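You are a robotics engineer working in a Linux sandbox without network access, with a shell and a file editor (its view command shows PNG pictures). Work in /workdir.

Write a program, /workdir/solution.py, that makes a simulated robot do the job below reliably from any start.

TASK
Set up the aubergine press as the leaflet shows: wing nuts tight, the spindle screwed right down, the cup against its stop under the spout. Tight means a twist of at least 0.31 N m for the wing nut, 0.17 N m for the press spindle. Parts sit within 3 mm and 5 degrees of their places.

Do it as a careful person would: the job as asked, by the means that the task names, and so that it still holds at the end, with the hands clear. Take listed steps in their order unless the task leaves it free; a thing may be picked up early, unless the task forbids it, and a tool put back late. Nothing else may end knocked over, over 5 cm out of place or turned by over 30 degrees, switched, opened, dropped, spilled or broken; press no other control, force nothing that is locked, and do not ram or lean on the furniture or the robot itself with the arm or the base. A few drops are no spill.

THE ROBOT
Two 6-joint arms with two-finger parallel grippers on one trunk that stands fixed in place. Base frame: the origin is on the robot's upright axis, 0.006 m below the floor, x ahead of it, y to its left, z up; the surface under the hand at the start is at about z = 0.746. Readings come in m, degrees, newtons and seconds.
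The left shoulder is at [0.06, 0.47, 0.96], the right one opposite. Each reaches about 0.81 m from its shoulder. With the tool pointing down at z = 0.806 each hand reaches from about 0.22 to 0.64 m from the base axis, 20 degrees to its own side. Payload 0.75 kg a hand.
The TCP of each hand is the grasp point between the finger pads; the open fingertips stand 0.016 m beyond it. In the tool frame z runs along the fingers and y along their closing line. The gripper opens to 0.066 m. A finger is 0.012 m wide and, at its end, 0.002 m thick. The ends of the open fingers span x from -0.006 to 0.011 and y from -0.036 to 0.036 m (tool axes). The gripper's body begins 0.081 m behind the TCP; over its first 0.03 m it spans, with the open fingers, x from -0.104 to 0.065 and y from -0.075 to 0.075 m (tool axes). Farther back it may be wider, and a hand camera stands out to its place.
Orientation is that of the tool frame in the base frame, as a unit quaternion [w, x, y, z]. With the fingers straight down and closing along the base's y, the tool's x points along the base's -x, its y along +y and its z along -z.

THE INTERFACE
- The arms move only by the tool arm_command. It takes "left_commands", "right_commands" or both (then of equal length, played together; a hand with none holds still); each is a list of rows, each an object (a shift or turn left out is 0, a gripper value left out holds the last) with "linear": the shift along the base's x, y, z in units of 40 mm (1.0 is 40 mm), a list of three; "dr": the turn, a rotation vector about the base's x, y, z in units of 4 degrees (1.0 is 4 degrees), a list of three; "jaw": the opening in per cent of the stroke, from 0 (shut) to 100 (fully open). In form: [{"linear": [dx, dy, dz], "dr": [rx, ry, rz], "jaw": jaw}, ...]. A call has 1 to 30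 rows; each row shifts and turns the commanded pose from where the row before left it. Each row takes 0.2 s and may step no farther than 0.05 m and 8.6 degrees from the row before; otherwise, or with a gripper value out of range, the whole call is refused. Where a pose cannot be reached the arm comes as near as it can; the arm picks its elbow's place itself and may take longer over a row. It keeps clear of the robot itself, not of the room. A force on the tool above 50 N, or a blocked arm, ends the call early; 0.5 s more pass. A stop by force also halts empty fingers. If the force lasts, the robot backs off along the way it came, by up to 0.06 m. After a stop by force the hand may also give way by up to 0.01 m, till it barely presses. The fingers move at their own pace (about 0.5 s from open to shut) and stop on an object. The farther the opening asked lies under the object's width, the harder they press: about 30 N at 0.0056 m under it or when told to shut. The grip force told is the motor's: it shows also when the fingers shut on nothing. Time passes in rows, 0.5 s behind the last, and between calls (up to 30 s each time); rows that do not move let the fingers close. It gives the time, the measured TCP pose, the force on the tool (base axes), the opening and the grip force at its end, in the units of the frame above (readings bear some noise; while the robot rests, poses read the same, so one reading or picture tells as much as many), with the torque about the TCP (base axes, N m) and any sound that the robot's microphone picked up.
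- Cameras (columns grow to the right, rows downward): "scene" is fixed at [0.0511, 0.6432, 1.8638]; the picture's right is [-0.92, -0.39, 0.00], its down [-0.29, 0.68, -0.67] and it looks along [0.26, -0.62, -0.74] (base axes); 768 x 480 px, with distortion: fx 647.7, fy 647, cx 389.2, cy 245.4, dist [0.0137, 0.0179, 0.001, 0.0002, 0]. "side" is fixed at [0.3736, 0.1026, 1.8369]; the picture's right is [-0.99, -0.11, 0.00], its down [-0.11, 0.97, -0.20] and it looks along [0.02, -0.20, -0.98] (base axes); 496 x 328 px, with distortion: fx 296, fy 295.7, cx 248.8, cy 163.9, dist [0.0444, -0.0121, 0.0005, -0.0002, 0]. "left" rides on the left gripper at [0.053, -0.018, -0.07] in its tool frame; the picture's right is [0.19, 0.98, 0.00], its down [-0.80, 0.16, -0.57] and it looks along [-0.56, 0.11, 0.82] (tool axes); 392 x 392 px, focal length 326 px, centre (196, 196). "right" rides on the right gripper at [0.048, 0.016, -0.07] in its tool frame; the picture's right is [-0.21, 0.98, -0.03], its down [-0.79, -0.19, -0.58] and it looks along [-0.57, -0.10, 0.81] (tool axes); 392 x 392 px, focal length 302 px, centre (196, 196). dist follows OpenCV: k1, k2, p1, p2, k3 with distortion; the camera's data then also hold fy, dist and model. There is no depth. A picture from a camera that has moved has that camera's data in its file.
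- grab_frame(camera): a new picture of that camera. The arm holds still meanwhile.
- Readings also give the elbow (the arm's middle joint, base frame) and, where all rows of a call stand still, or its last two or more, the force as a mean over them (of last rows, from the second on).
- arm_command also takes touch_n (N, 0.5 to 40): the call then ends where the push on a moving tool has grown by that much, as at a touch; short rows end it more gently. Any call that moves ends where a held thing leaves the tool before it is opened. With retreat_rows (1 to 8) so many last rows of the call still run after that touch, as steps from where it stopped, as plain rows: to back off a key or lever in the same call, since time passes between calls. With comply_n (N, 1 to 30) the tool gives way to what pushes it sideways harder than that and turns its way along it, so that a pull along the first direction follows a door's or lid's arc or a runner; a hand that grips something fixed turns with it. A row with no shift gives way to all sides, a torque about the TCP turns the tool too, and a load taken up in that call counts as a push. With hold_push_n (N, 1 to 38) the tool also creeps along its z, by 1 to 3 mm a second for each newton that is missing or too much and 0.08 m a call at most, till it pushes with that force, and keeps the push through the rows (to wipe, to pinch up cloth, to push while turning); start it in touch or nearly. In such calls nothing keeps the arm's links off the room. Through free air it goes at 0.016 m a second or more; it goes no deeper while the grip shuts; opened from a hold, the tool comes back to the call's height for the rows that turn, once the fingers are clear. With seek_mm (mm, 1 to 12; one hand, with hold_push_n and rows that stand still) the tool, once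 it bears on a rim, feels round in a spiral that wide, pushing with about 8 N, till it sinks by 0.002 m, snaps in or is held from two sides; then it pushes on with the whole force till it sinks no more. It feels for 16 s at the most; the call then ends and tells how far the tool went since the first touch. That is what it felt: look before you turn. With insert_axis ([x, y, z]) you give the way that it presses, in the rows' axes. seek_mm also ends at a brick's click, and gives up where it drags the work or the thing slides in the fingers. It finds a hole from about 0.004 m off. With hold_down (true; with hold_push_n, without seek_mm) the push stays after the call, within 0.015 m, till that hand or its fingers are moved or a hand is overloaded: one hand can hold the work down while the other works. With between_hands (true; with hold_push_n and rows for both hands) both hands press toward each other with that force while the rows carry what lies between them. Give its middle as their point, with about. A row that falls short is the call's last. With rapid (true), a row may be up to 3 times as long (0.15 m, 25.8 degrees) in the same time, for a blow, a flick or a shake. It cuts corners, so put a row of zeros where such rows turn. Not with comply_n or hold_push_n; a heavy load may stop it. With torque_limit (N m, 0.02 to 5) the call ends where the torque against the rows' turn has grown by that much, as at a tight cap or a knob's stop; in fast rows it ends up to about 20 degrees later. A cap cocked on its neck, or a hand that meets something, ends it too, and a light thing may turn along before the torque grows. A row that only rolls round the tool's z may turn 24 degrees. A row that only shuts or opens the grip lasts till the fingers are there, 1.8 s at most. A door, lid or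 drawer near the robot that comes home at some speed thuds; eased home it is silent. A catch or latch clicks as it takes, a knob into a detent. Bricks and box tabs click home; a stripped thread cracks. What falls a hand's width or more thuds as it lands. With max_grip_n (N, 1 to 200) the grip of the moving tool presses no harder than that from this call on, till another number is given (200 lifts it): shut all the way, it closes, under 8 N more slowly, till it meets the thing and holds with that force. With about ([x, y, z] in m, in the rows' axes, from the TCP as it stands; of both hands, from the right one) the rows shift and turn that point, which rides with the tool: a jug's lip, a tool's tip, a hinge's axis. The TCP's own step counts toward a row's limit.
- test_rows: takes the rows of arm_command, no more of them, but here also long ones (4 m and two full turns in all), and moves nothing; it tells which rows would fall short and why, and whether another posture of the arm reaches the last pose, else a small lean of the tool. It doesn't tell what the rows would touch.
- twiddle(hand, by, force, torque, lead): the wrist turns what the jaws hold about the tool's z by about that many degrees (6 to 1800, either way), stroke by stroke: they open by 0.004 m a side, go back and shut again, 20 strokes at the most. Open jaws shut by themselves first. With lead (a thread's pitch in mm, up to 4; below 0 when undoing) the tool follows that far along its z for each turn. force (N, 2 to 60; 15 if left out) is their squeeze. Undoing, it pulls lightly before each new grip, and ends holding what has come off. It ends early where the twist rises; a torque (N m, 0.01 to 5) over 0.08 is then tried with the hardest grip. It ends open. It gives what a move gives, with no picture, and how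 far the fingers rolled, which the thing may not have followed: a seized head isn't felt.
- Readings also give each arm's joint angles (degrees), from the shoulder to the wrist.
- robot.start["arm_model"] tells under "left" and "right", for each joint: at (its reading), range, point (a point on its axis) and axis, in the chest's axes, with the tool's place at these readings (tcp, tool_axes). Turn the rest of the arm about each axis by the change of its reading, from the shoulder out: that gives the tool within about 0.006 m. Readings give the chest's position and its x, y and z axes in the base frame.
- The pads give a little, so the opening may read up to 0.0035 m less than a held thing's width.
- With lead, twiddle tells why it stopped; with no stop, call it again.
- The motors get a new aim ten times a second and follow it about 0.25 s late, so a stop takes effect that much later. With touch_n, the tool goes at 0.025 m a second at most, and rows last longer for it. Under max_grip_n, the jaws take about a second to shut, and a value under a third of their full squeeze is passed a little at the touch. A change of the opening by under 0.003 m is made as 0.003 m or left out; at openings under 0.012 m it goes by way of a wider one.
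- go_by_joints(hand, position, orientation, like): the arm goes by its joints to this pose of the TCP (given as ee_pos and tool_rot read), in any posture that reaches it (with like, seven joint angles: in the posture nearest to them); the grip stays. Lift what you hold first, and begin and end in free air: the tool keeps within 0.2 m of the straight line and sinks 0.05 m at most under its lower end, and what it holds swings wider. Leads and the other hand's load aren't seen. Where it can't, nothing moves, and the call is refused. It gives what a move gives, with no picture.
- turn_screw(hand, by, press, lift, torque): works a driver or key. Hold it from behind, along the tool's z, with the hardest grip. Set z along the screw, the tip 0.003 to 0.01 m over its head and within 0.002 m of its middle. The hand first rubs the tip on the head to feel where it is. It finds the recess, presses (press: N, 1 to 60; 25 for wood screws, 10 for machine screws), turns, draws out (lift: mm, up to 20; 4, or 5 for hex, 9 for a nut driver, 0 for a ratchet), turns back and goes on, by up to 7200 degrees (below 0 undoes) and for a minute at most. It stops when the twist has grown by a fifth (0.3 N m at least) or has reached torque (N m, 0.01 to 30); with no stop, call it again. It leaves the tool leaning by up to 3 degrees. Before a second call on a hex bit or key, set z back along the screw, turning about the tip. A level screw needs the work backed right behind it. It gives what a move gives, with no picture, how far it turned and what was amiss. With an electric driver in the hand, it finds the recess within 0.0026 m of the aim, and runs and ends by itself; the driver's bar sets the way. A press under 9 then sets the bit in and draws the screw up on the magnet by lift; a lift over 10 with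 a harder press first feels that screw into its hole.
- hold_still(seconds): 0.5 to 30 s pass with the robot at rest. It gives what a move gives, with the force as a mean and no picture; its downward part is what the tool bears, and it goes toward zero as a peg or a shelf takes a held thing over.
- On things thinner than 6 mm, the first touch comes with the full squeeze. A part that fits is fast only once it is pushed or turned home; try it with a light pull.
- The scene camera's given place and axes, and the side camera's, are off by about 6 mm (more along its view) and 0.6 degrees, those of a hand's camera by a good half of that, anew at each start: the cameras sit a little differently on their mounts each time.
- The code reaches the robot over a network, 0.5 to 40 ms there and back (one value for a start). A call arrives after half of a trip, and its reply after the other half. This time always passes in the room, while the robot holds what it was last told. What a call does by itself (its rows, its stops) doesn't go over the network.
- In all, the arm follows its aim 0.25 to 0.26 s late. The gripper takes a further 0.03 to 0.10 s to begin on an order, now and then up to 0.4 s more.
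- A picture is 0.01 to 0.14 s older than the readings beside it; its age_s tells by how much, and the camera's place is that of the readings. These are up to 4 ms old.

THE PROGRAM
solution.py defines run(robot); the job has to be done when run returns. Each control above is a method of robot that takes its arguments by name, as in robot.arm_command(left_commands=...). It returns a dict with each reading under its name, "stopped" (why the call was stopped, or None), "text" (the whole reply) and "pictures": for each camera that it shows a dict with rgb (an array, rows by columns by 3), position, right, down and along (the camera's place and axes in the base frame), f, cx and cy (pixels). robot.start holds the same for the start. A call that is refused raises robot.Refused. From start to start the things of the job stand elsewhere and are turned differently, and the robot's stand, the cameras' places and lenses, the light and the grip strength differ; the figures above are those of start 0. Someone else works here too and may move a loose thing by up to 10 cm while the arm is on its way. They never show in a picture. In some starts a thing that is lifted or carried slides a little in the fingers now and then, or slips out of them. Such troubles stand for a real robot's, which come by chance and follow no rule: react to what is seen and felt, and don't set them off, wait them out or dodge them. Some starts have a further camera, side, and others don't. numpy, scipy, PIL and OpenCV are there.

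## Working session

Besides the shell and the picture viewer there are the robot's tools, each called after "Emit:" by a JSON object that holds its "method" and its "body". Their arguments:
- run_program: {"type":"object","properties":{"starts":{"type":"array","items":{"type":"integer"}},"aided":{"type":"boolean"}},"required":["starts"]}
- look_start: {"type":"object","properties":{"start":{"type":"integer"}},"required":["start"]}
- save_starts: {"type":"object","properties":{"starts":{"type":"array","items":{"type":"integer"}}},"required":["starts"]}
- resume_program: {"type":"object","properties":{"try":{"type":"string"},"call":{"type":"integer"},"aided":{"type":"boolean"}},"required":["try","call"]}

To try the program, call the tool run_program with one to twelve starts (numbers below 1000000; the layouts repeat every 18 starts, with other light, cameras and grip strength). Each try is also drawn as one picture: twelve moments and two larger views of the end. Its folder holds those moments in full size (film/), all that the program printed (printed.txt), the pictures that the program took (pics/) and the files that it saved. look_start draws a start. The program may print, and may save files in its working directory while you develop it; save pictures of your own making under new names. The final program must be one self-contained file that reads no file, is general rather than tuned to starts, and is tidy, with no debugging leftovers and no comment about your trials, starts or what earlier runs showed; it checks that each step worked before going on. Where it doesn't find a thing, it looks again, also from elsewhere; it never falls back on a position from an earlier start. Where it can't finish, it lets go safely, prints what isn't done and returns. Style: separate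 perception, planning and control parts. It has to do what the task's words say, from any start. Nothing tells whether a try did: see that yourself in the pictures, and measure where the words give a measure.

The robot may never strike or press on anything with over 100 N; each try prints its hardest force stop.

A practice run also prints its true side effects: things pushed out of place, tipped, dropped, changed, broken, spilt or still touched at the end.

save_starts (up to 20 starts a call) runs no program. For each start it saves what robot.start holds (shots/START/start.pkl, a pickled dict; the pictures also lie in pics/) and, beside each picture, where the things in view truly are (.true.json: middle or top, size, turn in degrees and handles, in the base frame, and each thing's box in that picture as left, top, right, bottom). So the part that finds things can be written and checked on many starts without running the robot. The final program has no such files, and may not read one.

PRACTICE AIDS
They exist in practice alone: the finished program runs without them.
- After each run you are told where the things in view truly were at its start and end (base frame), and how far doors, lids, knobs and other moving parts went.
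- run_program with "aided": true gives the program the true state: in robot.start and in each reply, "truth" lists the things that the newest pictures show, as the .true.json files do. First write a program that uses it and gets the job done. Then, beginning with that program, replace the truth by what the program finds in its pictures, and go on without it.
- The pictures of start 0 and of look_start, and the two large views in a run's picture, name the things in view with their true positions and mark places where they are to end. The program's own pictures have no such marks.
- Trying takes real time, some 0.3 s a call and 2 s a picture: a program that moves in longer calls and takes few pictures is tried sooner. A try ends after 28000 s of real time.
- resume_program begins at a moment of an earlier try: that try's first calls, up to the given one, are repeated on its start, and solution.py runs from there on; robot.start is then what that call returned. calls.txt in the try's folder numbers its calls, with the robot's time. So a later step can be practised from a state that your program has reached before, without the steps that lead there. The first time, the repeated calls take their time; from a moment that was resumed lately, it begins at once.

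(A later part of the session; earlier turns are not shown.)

```bash
cd /workdir && cat src/g_control.py src/e_scene.py
```

```text
# ======================================================================================
# Control
# ======================================================================================

JOINT_SCATTER = np.array([0.06, 0.12, 0.25, 0.2, 0.2, 0.2]) * DEG
JOINT_GIVE = np.array([0.42, 0.43, 0.15, 0.7, 0.7, 2.6]) * DEG  # for each N m
LONGEST_LEAD = 0.075  # for one joint; an arm that stays 0.1 m behind its aim counts as blocked
SHOULDER_LIMIT = 4.7 * DEG  # a shoulder that lags by this much is giving all it has
JOINT_PACE = np.array([3.0, 3.0, 4.0, 5.5, 5.0, 7.0]) * DEG


class Link:
    """The line to the robot; keeps the newest readings."""

    def __init__(self, robot):
        self.robot, self.reply = robot, robot.start

    def call(self, name, **arguments):
        try:
            self.reply = getattr(self.robot, name)(**arguments)
        except self.robot.Refused as refusal:
            raise Trouble(f"the robot refused {name}: {refusal}") from refusal
        return self.reply

    def joints(self):
        return {hand: inverse(hand, read_pose(self.reply, hand)) for hand in SIDE}

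    def openings(self):
        return {hand: self.reply[hand + "_opening"] for hand in SIDE}

    def picture(self, camera):
        return self.robot.grab_frame(camera=camera)["pictures"][camera]


class Halted(Trouble):
    """The robot ended a move early."""


class Overloaded(Halted):
    """It did so for the force that it read; near full stretch the joints' friction alone can read as that much."""


def persist(move):
    """Makes a move, and takes it up again after a stop for force."""
    for _ in range(2):
        with suppress(Overloaded):
            return move()
    return move()


class Arm:
    """Moves one soft arm. Each joint rests anywhere within a friction band about its aim, so the
    aim is led ahead to move a joint and set in the middle of the band to keep it still."""

    def __init__(self, link, rig, hand):
        self.link, self.rig, self.hand = link, rig, hand
        self.bias, self.load = np.zeros(6), 0.0
        self.aim = self.q - self.band(self.q)[0]

    @property
    def q(self):
        return inverse(self.hand, read_pose(self.link.reply, self.hand))

    @property
    def tool(self):
        return self.rig.tool(self.hand, self.q)

    @property
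    def opening(self):
        return self.link.reply[self.hand + "_opening"]

    @property
    def heading(self):
        return bearing(self.tool.r[:, 1]) - 90 * DEG

    @property
    def roll_torque(self):
        """The torque on the tool about the fingers' direction; the joint that rolls them has next to no friction."""
        return self.tool.r[:, 2] @ self.link.reply[self.hand + "_ft_torque"]

    def give(self, q, force, point=FINGER_END):
        """How far each joint gives to a force on this point of the tool."""
        return JOINT_GIVE * (force @ jacobian(self.hand, q, point)[:3])

    def band(self, q):
        """The middle and the half width of each joint's band, from its aim."""
        elbow, wrist, tool = skeleton(self.hand, q)
        reach = norm(level(wrist + 0.1 * tool.r[:, 2] - shoulder(self.hand)))
        droop = 0.4 * jacobian(self.hand, q)[3:].T @ np.cross(UP, tool.r[:, 2])
        middle = np.radians([0.0, 2.9 * reach, 0.32, droop[3], droop[4], 0.0])
        half = np.radians([0.16, 0.25 + 1.8 * reach, 0.45, 0.15, 0.2, 0.15])
        sag = self.give(q, -self.load * UP)
        return middle + sag + self.bias, half + 0.4 * abs(sag)

    def relax(self):
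        """Sets each aim to where the joint is, so that the arm neither presses nor creeps. Rows only tell changes
        and their errors add up, so the aim is given outright."""
        self.bias = np.zeros(6)
        aim = self.q - self.band(self.q)[0]
        pose = forward(self.hand, aim)
        x, y, z, w = Rotation.from_matrix(pose.r).as_quat()
        with suppress(Trouble):
            self.link.call("go_by_joints", hand=self.hand, position=pose.p.tolist(), orientation=[w, x, y, z],
                           like=self.link.reply[self.hand + "_joint angles"])
            self.aim = aim

    def send(self, aims, rest=1):
        """Plays these aims, one a row unless a step is too long for that."""
        poses = [forward(self.hand, self.aim)]
        for before, aim in zip([self.aim] + aims, aims):
            step = forward(self.hand, aim).minus(poses[-1])
            pieces = 1 + int(max(norm(step[:3]) / 0.047, norm(step[3:]) / (8 * DEG)))
            poses += [forward(self.hand, q) for q in np.linspace(before, aim, pieces + 1)[1:]]
        steps = [b.minus(a) for a, b in zip(poses, poses[1:])] + [np.zeros(6)] * rest
        rows = [{"linear": (s[:3] / 0.04).tolist(), "dr": (s[3:] / (4 * DEG)).tolist()} for s in steps]
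        self.aim = aims[-1]
        for i in range(0, len(rows), 30):
            reply = self.link.call("arm_command", **{self.hand + "_commands": rows[i:i + 30]})
            if reply["stopped"] or "out of reach" in reply["text"]:
                self.aim = self.q if reply["stopped"] else self.aim
                self.relax()
                reason = reply["stopped"] or "out of reach"
                raise (Overloaded if "force" in reason else Halted)(f"the {self.hand} arm was stopped: {reason}")

    def follow(self, path):
        """Takes the joints through these values, one a row."""
        path = np.array([self.q, *path])
        ways = np.clip(np.diff(path, axis=0) / (0.03 * DEG), -1, 1)
        aims = []
        for q, way in zip(path, [0.7 * ways[0], *ways]):
            middle, half = self.band(q)
            aims.append(q - middle + way * half)
        self.send(aims, rest=2)

    def travel(self, route, pace=1.0):
        """Follows a finely spaced route, easing in and out."""
        route = np.array(route)
        done = np.concatenate([[0], np.cumsum(np.abs(np.diff(route, axis=0) / JOINT_PACE).max(1) + 1e-9)]) / pace
        rows = int(done[-1]) + 3
        speeds = np.minimum(np.minimum(np.arange(1, rows + 1), np.arange(rows, 0, -1)), 3)
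        marks = done[-1] * np.cumsum(speeds) / speeds.sum()
        self.follow(np.column_stack([np.interp(marks, done, joint) for joint in route.T]))

    def slide(self, goal, pace=0.5):
        """Moves the tool in a straight line."""
        persist(lambda: self.travel([self.rig.joints(self.hand, p) for p in straight(self.tool, goal, 16)], pace))

    def lift(self, height):
        """Raises a new load, and learns its weight from how far the shoulder lags; tells whether it came up."""
        goal = self.tool.shifted(height * UP)
        for _ in range(4):
            self.slide(goal, 0.3)
            lag, short = self.q[1] - self.rig.joints(self.hand, goal)[1], goal.p[2] - self.tool.p[2]
            self.load = float(np.clip(self.load + lag / (1.4 * self.give(self.q, -UP)[1]), 0, BASKET_WEIGHT))
            if short < 6 * MM or self.q[1] - self.aim[1] > SHOULDER_LIMIT:
                break
        return short < height / 2

    def swing(self, axis, angle, goal, pace=1.0):
        """Turns the tool about the upright through a point; on the way it makes up what it would miss a goal by."""
        start = self.tool
        poses = straight(start, goal.turned(-angle * UP, axis), 24)
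        self.travel([self.rig.joints(self.hand, pose.turned(part * UP, axis))
                     for pose, part in zip(poses, np.linspace(0, angle, 24))], pace)

    def miss(self, goal, point):
        """How far this point of the tool frame, and the tool's turn, are from where the goal has them."""
        return (goal @ Pose(point)).minus(self.tool @ Pose(point))

    def nudge(self, goal, point, tolerance, push=None, force=(0.0, 0.0, 0.0)):
        """One small move toward the goal, with this force, by as few joints as will do. The push turns the
        shoulder's aim on downward. Gives how far each joint ended from where it was expected."""
        q, miss = self.q, self.miss(goal, point) / tolerance
        effect = jacobian(self.hand, q + self.rig.errors[self.hand][12:], point) / tolerance[:, None]
        steps = [np.linalg.lstsq(effect * chosen, miss, rcond=1e-6)[0] * chosen
                 for chosen in itertools.product((0, 1), repeat=6)]
        may_rise = push is None and self.load < lifting_power(self.hand, self.tool)
        step = min((s for s in steps if may_rise or s[1] >= 0), key=lambda s: ((effect @ s - miss) ** 2).sum()
                   + ((effect * (s != 0) * (JOINT_SCATTER + 0.1 * abs(s))) ** 2).sum() * 0.5)
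        middle, half = self.band(q)
        longest = LONGEST_LEAD / norm(self.tool.p - shoulder(self.hand))
        aim = q + step - middle + np.sign(step) * half + self.give(q, np.array(force), point).clip(-longest, longest)
        if push is not None:
            aim[1] = q[1] + step[1] - middle[1] + half[1] + push
        with suppress(Overloaded):
            self.send([aim])
        return self.q - q - step

    def settle(self, goal, point=(0.0, 0.0, 0.0), aside=1 * MM, height=2 * MM, turn=1 * DEG, tries=12):
        """Brings the tool to the goal in free air; tells whether it came near."""
        tolerance = np.array([aside, aside, height, turn, turn, turn])
        for attempt in range(tries + 1):
            miss = self.miss(goal, point) / tolerance
            worst = max(norm(miss[:2]), abs(miss[2]), norm(miss[3:]))
            if worst < 1 + attempt / tries or attempt == tries:
                return worst < 4
            self.bias = np.clip(self.bias + 0.25 * self.nudge(goal, point, tolerance), -0.7 * DEG, 0.7 * DEG)

    def lower(self, goal, point=(0.0, 0.0, 0.0), gently=False):
        """Goes straight down to the goal, or until something bears the tool; gives the height that is left."""
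        tolerance, step = np.array([0.6 * MM, 0.6 * MM, 1.5 * MM, DEG, DEG, DEG]), 3.5 * MM
        push, height = 0.0, -self.miss(goal, point)[2]
        while push < (0.8 if gently else 1.3) * DEG and height > 0:
            self.nudge(goal.shifted((height - step) * UP), point, tolerance, push)
            sunk, height = height + self.miss(goal, point)[2], -self.miss(goal, point)[2]
            push = push + 0.45 * DEG if sunk < 0.9 * MM else max(push - 0.3 * DEG * (sunk > step), 0.0)
        return height

    def jaws(self, opening, force=200):
        rows = [{"jaw": float(np.clip(100 * opening / JAW_STROKE, 0, 100))}, {"linear": [0, 0, 0]}]
        self.link.call("arm_command", max_grip_n=force, **{self.hand + "_commands": rows})


# ======================================================================================
# Perception: what stands where
# ======================================================================================

PARTS = {"block": "block", "basket": "basket", "plunger": "plunger", "crossbar": "crossbar", "cup": "cup",
         "first tube": "tube", "second tube": "tube", "spindle": "spindle", "first nut": "nut", "second nut": "nut"}
FOOT_HEIGHTS = {"tube": (32.5, 0.0), "spindle": (5.0,)}
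GOOD_FIT = {"press": 0.55, "leaflet": 0.4, "block": 0.58, "crossbar": 0.66, "basket": 0.55, "plunger": 0.55, "cup": 0.55,
            "tube": 0.5, "spindle": 0.52, "nut": 0.54}


def yaws_to_try(kind):
    period = SYMMETRY.get(kind)
    if period == 360:
        return np.radians(np.arange(-45, 46, 3))
    return np.radians(np.arange(0, period, 15 if kind in ("nut", "spindle") else 3)) if period else [0.0]


def upright_leeway(kind, shift_mm, scale=0.0):
    turn = 0 if kind not in SYMMETRY else 8 if kind in ("nut", "spindle") else 2
    return leeway((shift_mm, shift_mm, 0.6), (0.7 * (kind == "tube"),) * 2 + (turn,), scale)


class Scene:
    """The things that stand somewhere, by name, and those in the hands, in their tool frames."""

    def __init__(self, rig):
        self.rig, self.things, self.held, self.loose = rig, {}, {}, set(PARTS)

    def others(self, name):
        return [thing for other, thing in self.things.items() if other != name]

    def fit(self, name, guess, views, spread):
        """The fitted thing, or None if the views don't bear it out."""
        fit = EdgeFit(self.rig, guess, views, spread, self.others(name))
        return fit if fit.quality > GOOD_FIT[guess.kind] else None

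    def vacant(self, name, guess):
        """Whether no other thing takes up that place."""
        return all(np.mean(other.distance(guess.surface()) < 4 * MM) < 0.45 for other in self.others(name))

    def search(self, name, guesses, table_map, allowed=lambda thing: True, scale_spread=0.0):
        """Looks all over the table for a thing that stands as high, and is as large, as one of the guesses."""
        fits = []
        for guess in guesses:
            candidates = table_map.candidates(guess, yaws_to_try(guess.kind))
            for candidate in itertools.islice((c for c in candidates if allowed(c) and self.vacant(name, c)), 4):
                fits.append(self.fit(name, candidate, table_map.views, upright_leeway(guess.kind, 4, scale_spread)))
        best = max(filter(None, fits), key=lambda fit: fit.quality * fit.count ** 0.1, default=None)
        if best:
            self.things[name] = best.thing
        return best

    def search_part(self, name, table_map):
        kind, scale = PARTS[name], self.things["press"].scale
        feet = [Pose((self.rig.table + height * scale * MM) * UP) for height in FOOT_HEIGHTS.get(kind, (0.0,))]
        return self.search(name, [Thing(kind, foot, scale) for foot in feet], table_map)

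    def has_gone(self, name, views, share=0.85):
        """Whether the views show the thing's place well, but not the thing."""
        fit = EdgeFit(self.rig, self.things[name], views, upright_leeway(PARTS[name], 2), self.others(name))
        return fit.count > 100 and fit.quality < share * GOOD_FIT[PARTS[name]]

    def search_again(self, name, views):
        """Looks for a thing that has moved, and for the loose things that moved with it; tells whether it was found."""
        names = [other for other in PARTS if other == name or other in self.loose and self.has_gone(other, views)]
        last, table_map = {other: self.things.pop(other) for other in names}, TableMap(self.rig, views)
        missing = [other for other in names if not self.search_part(other, table_map)]
        self.things.update({other: last[other] for other in missing})
        return name not in missing

    def search_all(self, views):
        """Looks for the press and all about it; gives the names of the parts that are missing."""
        table_map, floor = TableMap(self.rig, views), Pose(self.rig.table * UP)
        self.things.clear()
        if not self.search("press", [Thing("press", floor, s) for s in (0.92, 1.0)], table_map, scale_spread=0.03):
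            return ["press"]
        self.search("leaflet", [Thing("leaflet", floor, s) for s in (0.96, 1.0, 1.04)], table_map,
                    lambda thing: self.things["press"].pose.local(thing.pose.p)[0] > 0.15, 0.02)
        return [name for name in PARTS if not self.search_part(name, table_map)]
```

```bash
cd /workdir && cat src/a_geom.py src/b_shapes.py
```

```text
"""Sets up the aubergine press with two soft six-joint arms.

Parts of this file: geometry, shapes, perception, planning, control, and the job itself.
Lengths are in metres and angles in radians unless a name says otherwise.
"""
import itertools
import math
from collections import namedtuple
from contextlib import suppress

import cv2
import numpy as np
from scipy import ndimage, sparse
from scipy.optimize import least_squares
from scipy.sparse.csgraph import connected_components
from scipy.spatial import ConvexHull
from scipy.spatial.transform import Rotation

DEG = math.pi / 180
MM = 1e-3
UP = np.array([0.0, 0.0, 1.0])
SIDE = {"left": 1.0, "right": -1.0}
OTHER = {"left": "right", "right": "left"}


class Trouble(Exception):
    """A step did not work out."""


# ======================================================================================
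# Geometry and kinematics
# ======================================================================================

UPPER_ARM, FOREARM, HAND_LENGTH = 0.3059, 0.3000, 0.1997
ELBOW_CRANK = 11.2 * DEG


def norm(v):
    return np.linalg.norm(v, axis=-1)


def unit(v):
    v = np.asarray(v, float)
    return v / np.maximum(np.linalg.norm(v, axis=-1, keepdims=True), 1e-12)


def level(v):
    return np.asarray(v, float) * [1.0, 1.0, 0.0]


def bearing(v):
    return math.atan2(v[1], v[0])


def along(heading):
    return np.array([math.cos(heading), math.sin(heading), 0.0])


def wrap(angle, period=2 * math.pi):
    return (angle + period / 2) % period - period / 2


def rot(vector):
    return cv2.Rodrigues(np.asarray(vector, float))[0]


def rotvec(matrix):
    return Rotation.from_matrix(matrix).as_rotvec()


def rot_z(a):
    c, s = math.cos(a), math.sin(a)
    return np.array([[c, -s, 0.0], [s, c, 0.0], [0.0, 0.0, 1.0]])


def rot_y(a):
    c, s = math.cos(a), math.sin(a)
    return np.array([[c, 0.0, s], [0.0, 1.0, 0.0], [-s, 0.0, c]])


def skew(v):
    s = np.zeros(v.shape + (3,))
    s[..., 0, 1], s[..., 0, 2], s[..., 1, 2] = -v[..., 2], v[..., 1], -v[..., 0]
    return s - np.swapaxes(s, -1, -2)


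class Pose:
    """A rigid frame: origin p, axes in the columns of r."""

    def __init__(self, p=(0.0, 0.0, 0.0), r=None):
        self.p = np.array(p, float)
        self.r = np.eye(3) if r is None else r

    def __matmul__(self, other):
        if isinstance(other, Pose):
            return Pose(self.p + self.r @ other.p, self.r @ other.r)
        return np.asarray(other, float) @ self.r.T + self.p

    def inverse(self):
        return Pose(-self.r.T @ self.p, self.r.T)

    def local(self, points):
        return (points - self.p) @ self.r

    def shifted(self, by):
        return Pose(self.p + by, self.r)

    def turned(self, vector, about=None):
        r = rot(vector)
        return Pose(self.p if about is None else about + r @ (self.p - about), r @ self.r)

    def minus(self, other):
        """The shift and the turn that lead from the other frame to this one."""
        return np.concatenate([self.p - other.p, rotvec(self.r @ other.r.T)])

    @property
    def yaw(self):
        return bearing(self.r[:, 0])

    @property
    def tilt(self):
        return math.acos(max(-1.0, min(1.0, self.r[2, 2])))


def tool_axes(heading, lean, roll=0.0):
    """Fingers leaning from straight down toward the heading; without roll they close level."""
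    return rot_z(heading) @ rot_y(math.pi - lean) @ rot_z(roll)


def shoulder(hand):
    return np.array([0.06, 0.47 * SIDE[hand], 0.96])


def skeleton(hand, q):
    """Elbow, wrist and tool pose of the nominal arm."""
    m = -SIDE[hand]
    waist = rot_z(m * q[0])
    elbow = shoulder(hand) + UPPER_ARM * (waist @ rot_y(q[1] + ELBOW_CRANK))[:, 2]
    forearm = waist @ rot_y(q[1] + q[2])
    wrist = elbow + FOREARM * forearm[:, 2]
    r = forearm @ rot_z(m * q[3]) @ rot_y(q[4]) @ rot_z(m * q[5])
    return elbow, wrist, Pose(wrist + HAND_LENGTH * r[:, 2], r)


def forward(hand, q):
    return skeleton(hand, q)[2]


def inverse(hand, tool):
    """Joints of the nominal arm, elbow up; beyond its reach the arm comes out stretched."""
    m = -SIDE[hand]
    w = tool.p - HAND_LENGTH * tool.r[:, 2] - shoulder(hand)
    d = math.sqrt(w @ w)
    c = max(-1.0, min(1.0, (d * d - UPPER_ARM ** 2 - FOREARM ** 2) / (2 * UPPER_ARM * FOREARM)))
    bend = math.acos(c)
    q1 = math.acos(w[2] / d) - math.atan2(FOREARM * math.sin(bend), UPPER_ARM + FOREARM * c) - ELBOW_CRANK
    q2 = bend + ELBOW_CRANK
    e = (rot_z(bearing(w)) @ rot_y(q1 + q2)).T @ tool.r
    return np.array([m * bearing(w), q1, q2, m * math.atan2(e[1, 2], e[0, 2]),
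                     math.acos(max(-1.0, min(1.0, e[2, 2]))), m * math.atan2(e[2, 1], -e[2, 0])])


def jacobian(hand, q, point=(0.0, 0.0, 0.0)):
    """How a point of the tool frame shifts, and the tool turns, with each joint."""
    elbow, wrist, tool = skeleton(hand, q)
    m = -SIDE[hand]
    across = rot_z(m * q[0])[:, 1]
    axes = np.array([m * UP, across, across, m * unit(wrist - elbow), tool.r @ rot_z(-m * q[5])[:, 1], m * tool.r[:, 2]])
    hinges = np.array([shoulder(hand), shoulder(hand), elbow, wrist, wrist, wrist])
    return np.hstack([np.cross(axes, tool @ point - hinges), axes]).T


def straight(start, goal, count):
    way = goal.minus(start)
    return [start.turned(t * way[3:]).shifted(t * way[:3]) for t in np.linspace(0, 1, count)]


def read_pose(reply, hand):
    w, x, y, z = reply[hand + "_tool_rot"]
    return Pose(reply[hand + "_ee_pos"], Rotation.from_quat([x, y, z, w]).as_matrix())


# ======================================================================================
# Shapes (in millimetres, at scale 1; the scale is measured at each start)
# ======================================================================================

def spaced(length):
    """Fractions at which an edge of this length is sampled."""
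    count = int(min(max(1.5 * abs(length) ** 0.6, 2), 60))
    return (np.arange(count) + 0.5) / count


class Tube:
    """An upright cylinder. It may have a bore, have six lobes, or be a sector (middle, half width in degrees)."""

    def __init__(self, radius, low, high, bore=0.0, at=(0.0, 0.0), sector=(0, 180), lobes=0.0):
        self.radius, self.low, self.high, self.bore, self.lobes = radius, low, high, bore, lobes
        self.at = np.array([*at, 0.0])
        self.middle, self.half = np.radians(sector)
        points, tangents = [], []
        for r, z in itertools.product((radius, bore) if bore else (radius,), (low, high)):
            a = self.middle + self.half * (2 * spaced(2 * self.half * r) - 1)
            outward = np.column_stack([np.cos(a), np.sin(a), 0 * a])
            points.append(self.at + (r + lobes * np.cos(6 * a))[:, None] * outward + z * UP)
            tangents.append(unit(r * np.cross(UP, outward) - 6 * lobes * np.sin(6 * a)[:, None] * outward))
        self.points, self.tangents = np.vstack(points), np.vstack(tangents)
        self.heights = np.outer(low + (high - low) * spaced(high - low), UP)

    def outline(self, eye):
        e = eye - self.at
        graze = math.acos(min(1.0, self.radius / max(math.hypot(e[0], e[1]), 1e-6)))
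        flanks = [self.at + self.radius * along(a) + self.heights for a in (bearing(e) - graze, bearing(e) + graze)
                  if abs(wrap(a - self.middle)) <= self.half and not self.lobes]
        return (np.vstack([self.points] + flanks),
                np.vstack([self.tangents, np.tile(UP, (len(flanks) * len(self.heights), 1))]))

    def hides(self, eye, points):
        p, d = points - self.at, eye - points
        a, b = d[:, 0] ** 2 + d[:, 1] ** 2 + 1e-9, p[:, 0] * d[:, 0] + p[:, 1] * d[:, 1]
        nearest = p[:, 0] ** 2 + p[:, 1] ** 2 - b * b / a
        planes = (np.array([[self.low + SKIN], [self.high - SKIN]]) - p[:, 2]) / (d[:, 2] + 1e-9)
        chord = np.sqrt(np.maximum((self.radius - SKIN) ** 2 - nearest, 0) / a)
        enter = np.maximum(np.maximum(planes.min(0), -b / a - chord), 0)
        leave = np.minimum(np.minimum(planes.max(0), -b / a + chord), 1)
        hidden = enter < leave
        if self.bore:
            walls = [self.distance(points + t[:, None] * d) < -SKIN / 2 for t in (enter, leave)]
            hidden &= walls[0] | walls[1]
        return hidden

    def distance(self, points):
        p = points - self.at
        r = np.hypot(p[..., 0], p[..., 1])
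        aside = np.maximum(r - self.radius, self.bore - r) if self.bore else r - self.radius - self.lobes
        if self.half < 3:
            aside = np.maximum(aside, r * (abs(wrap(np.arctan2(p[..., 1], p[..., 0]) - self.middle)) - self.half))
        beyond = np.maximum(self.low - p[..., 2], p[..., 2] - self.high)
        return np.where((aside > 0) & (beyond > 0), np.hypot(aside, beyond), np.maximum(aside, beyond))


class Hull:
    """The convex body that some corners span."""

    def __init__(self, corners):
        corners = np.array(corners, float)
        hull = ConvexHull(corners)
        self.planes = np.unique(hull.equations.round(5), axis=0)
        points, tangents, faces = [], [], []
        for i, neighbours in enumerate(hull.neighbors):
            for j in neighbours:
                if i < j and hull.equations[i, :3] @ hull.equations[j, :3] < 0.999:
                    a, b = corners[np.intersect1d(hull.simplices[i], hull.simplices[j])]
                    for share in spaced(norm(b - a)):
                        points.append(a + share * (b - a))
                        tangents.append(unit(b - a))
                        faces.append(hull.equations[[i, j]])
        self.points, self.tangents, self.faces = np.array(points), np.array(tangents), np.array(faces)
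        self.sharp = (self.faces[:, 0, :3] * self.faces[:, 1, :3]).sum(1) < 0.6

    def outline(self, eye):
        facing = self.faces @ [*eye, 1.0] > 0
        drawn = self.sharp | (facing[:, 0] != facing[:, 1])
        return self.points[drawn], self.tangents[drawn]

    def hides(self, eye, points):
        gap = points @ self.planes[:, :3].T + self.planes[:, 3] + SKIN
        rate = (eye - points) @ self.planes[:, :3].T + 1e-9
        enter = np.where(rate < 0, -gap / rate, 0).max(1, initial=0)
        return enter < np.where(rate > 0, -gap / rate, 1).min(1, initial=1)

    def distance(self, points):
        return (points @ self.planes[:, :3].T + self.planes[:, 3]).max(-1)


def box(xs, ys, zs):
    return Hull(list(itertools.product(xs, ys, zs)))


def cone(*rings):
    return Hull([1.004 * radius * along(a * DEG) + z * UP for radius, z in rings for a in range(0, 360, 12)])


class Thing:
    """A body made of tubes and hulls, at a pose and a scale."""

    def __init__(self, kind, pose, scale=1.0, solids=None):
        self.kind, self.pose, self.scale = kind, pose, scale
        self.solids = SHAPES[kind] if solids is None else solids

    def at(self, pose, scale=None):
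        return Thing(self.kind, pose, scale or self.scale, self.solids)

    def point(self, x, y, z):
        return self.pose @ (np.array([x, y, z]) * self.scale * MM)

    def own(self, points):
        return self.pose.local(points) / (self.scale * MM)

    def outline(self, eye):
        """Points and tangents of the edges that an eye at this place sees."""
        e = self.own(eye)
        points, tangents = map(np.vstack, zip(*(s.outline(e) for s in self.solids)))
        for solid in self.solids:
            seen = ~solid.hides(e, points)
            points, tangents = points[seen], tangents[seen]
        return self.pose @ (points * self.scale * MM), tangents @ self.pose.r.T

    def hides(self, eye, points):
        e, p = self.own(eye), self.own(points)
        return np.any([s.hides(e, p) for s in self.solids], axis=0)

    def distance(self, points):
        p = self.own(points)
        return np.min([s.distance(p) for s in self.solids], axis=0) * self.scale * MM

    def bounds_distance(self, points):
        """A quick figure that the distance is not under."""
        corners, p = np.vstack([s.points for s in self.solids]), self.own(points)
        return (np.maximum(corners.min(0) - p, p - corners.max(0)).max(-1) - 2) * self.scale * MM

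    def surface(self):
        """Points on the thing's edges and on its upright faces."""
        layers = [s.points for s in self.solids]
        layers += [level(s.points[::3]) + h for s in self.solids if isinstance(s, Tube) for h in s.heights[1::3]]
        return self.pose @ (np.vstack(layers) * self.scale * MM)


def press_shape():
    solids = [box((-141.4, 80.4), (-116.1, 116.1), (0, PLATE_TOP)), cone((45, PLATE_TOP), (43, 22), (26, 27)),
              Tube(25.8, 22, 68), cone((68.6, 67.5), (72.6, 86)), Tube(69.6, 85, 86),
              box((-92.9, -69), (-10.4, 10.4), (67.4, 70.5)),
              Tube(31.2, PLATE_TOP, 21.3, 26.7, at=(CUP_PLACE, 0), sector=(0, 90))]
    for s in (-1, 1):
        solids += [Tube(3.7, PLATE_TOP, ROD_TOP, at=(0, s * ROD_OFFSET)),
                   box((-92.9, -70), (s * 10.4, s * 13.0), (67.4, 81.7))]
    return solids


def wing(side):
    profile = ((6.5, 3), (12, 3), (23, 14.5), (21.8, 20), (19, 22.4), (15.5, 22.4), (12.5, 20.5), (6.5, 11))
    return Hull([(side * x, y, z) for x, z in profile for y in (-2.2, 2.2)])


def finger_shape(side, sections):
    return Hull([(x, side * y, z) for z, xs, ys in sections for x in xs for y in ys])


SKIN = 0.15
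JAW_STROKE = 0.066
PLATE_TOP, DISH_FLOOR, ROD_TOP, ROD_OFFSET, CUP_PLACE = 15.0, 71.8, 195.4, 91.3, -105.3
TUBE_LENGTH, BAR_TOP, BOSS_TOP = 158.0, 14.1, 18.2
SHAPES = {
    "press": press_shape(),
    "basket": [Tube(48.7, 0, 81, 47.2), Tube(44, 0, 56.4)],
    "plunger": [Tube(43.7, 0, 13), Tube(15.1, 13, 45.7)],
    "tube": [Tube(10.05, 0, TUBE_LENGTH, 5.9)],
    "crossbar": [box((-109.3, 109.3), (-17.1, 17.1), (0, BAR_TOP)), Tube(14.3, BAR_TOP, BOSS_TOP, 7.6)]
    + [Tube(5.9, BAR_TOP - 1, BAR_TOP, at=(s * ROD_OFFSET, 0)) for s in (-1, 1)],
    "nut": [Tube(9, 0, 11, 5.2), wing(-1), wing(1)],
    "spindle": [Tube(5.8, 0, 70.5), Tube(11.7, 70.5, 78.3), Tube(24.4, 78.3, 94.8, lobes=2.1)],
    "cup": [cone((24.3, 0), (28.6, 40.7)), Tube(25.1, 39.7, 40.7)],
    "block": [box((-101, 101), (-30.4, 30.4), (0, 32.5))],
    "leaflet": [Hull([(x, y, z) for x, z in ((-97, 0), (97, 0), (50, 268)) for y in (-212, 212)])],
    "gripper": [box((-19, 21), (-76, 76), (-106, -77)), box((-32, 28), (-28, 28), (-215, -106)),
                box((-107, -32), (-23, 23), (-146, -89))],
    "link": [Tube(33, -25, 325)],
    "trunk": [box((-300, 183), (-620, 620), (0, 838))] + [Tube(85, 835, 1000, at=(60, s * 470)) for s in (-1, 1)],
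}
FINGER_SECTIONS = ((16, (-2, 8.5), (0, 1.5)), (-35, (-13, 19), (3.5, 22)), (-55, (-24, 31), (5.5, 26)),
                   (-80, (-17, 24), (6, 26)))
FINGERS = {s: [finger_shape(s, FINGER_SECTIONS[:2]), finger_shape(s, FINGER_SECTIONS[1:])] for s in (-1, 1)}
```

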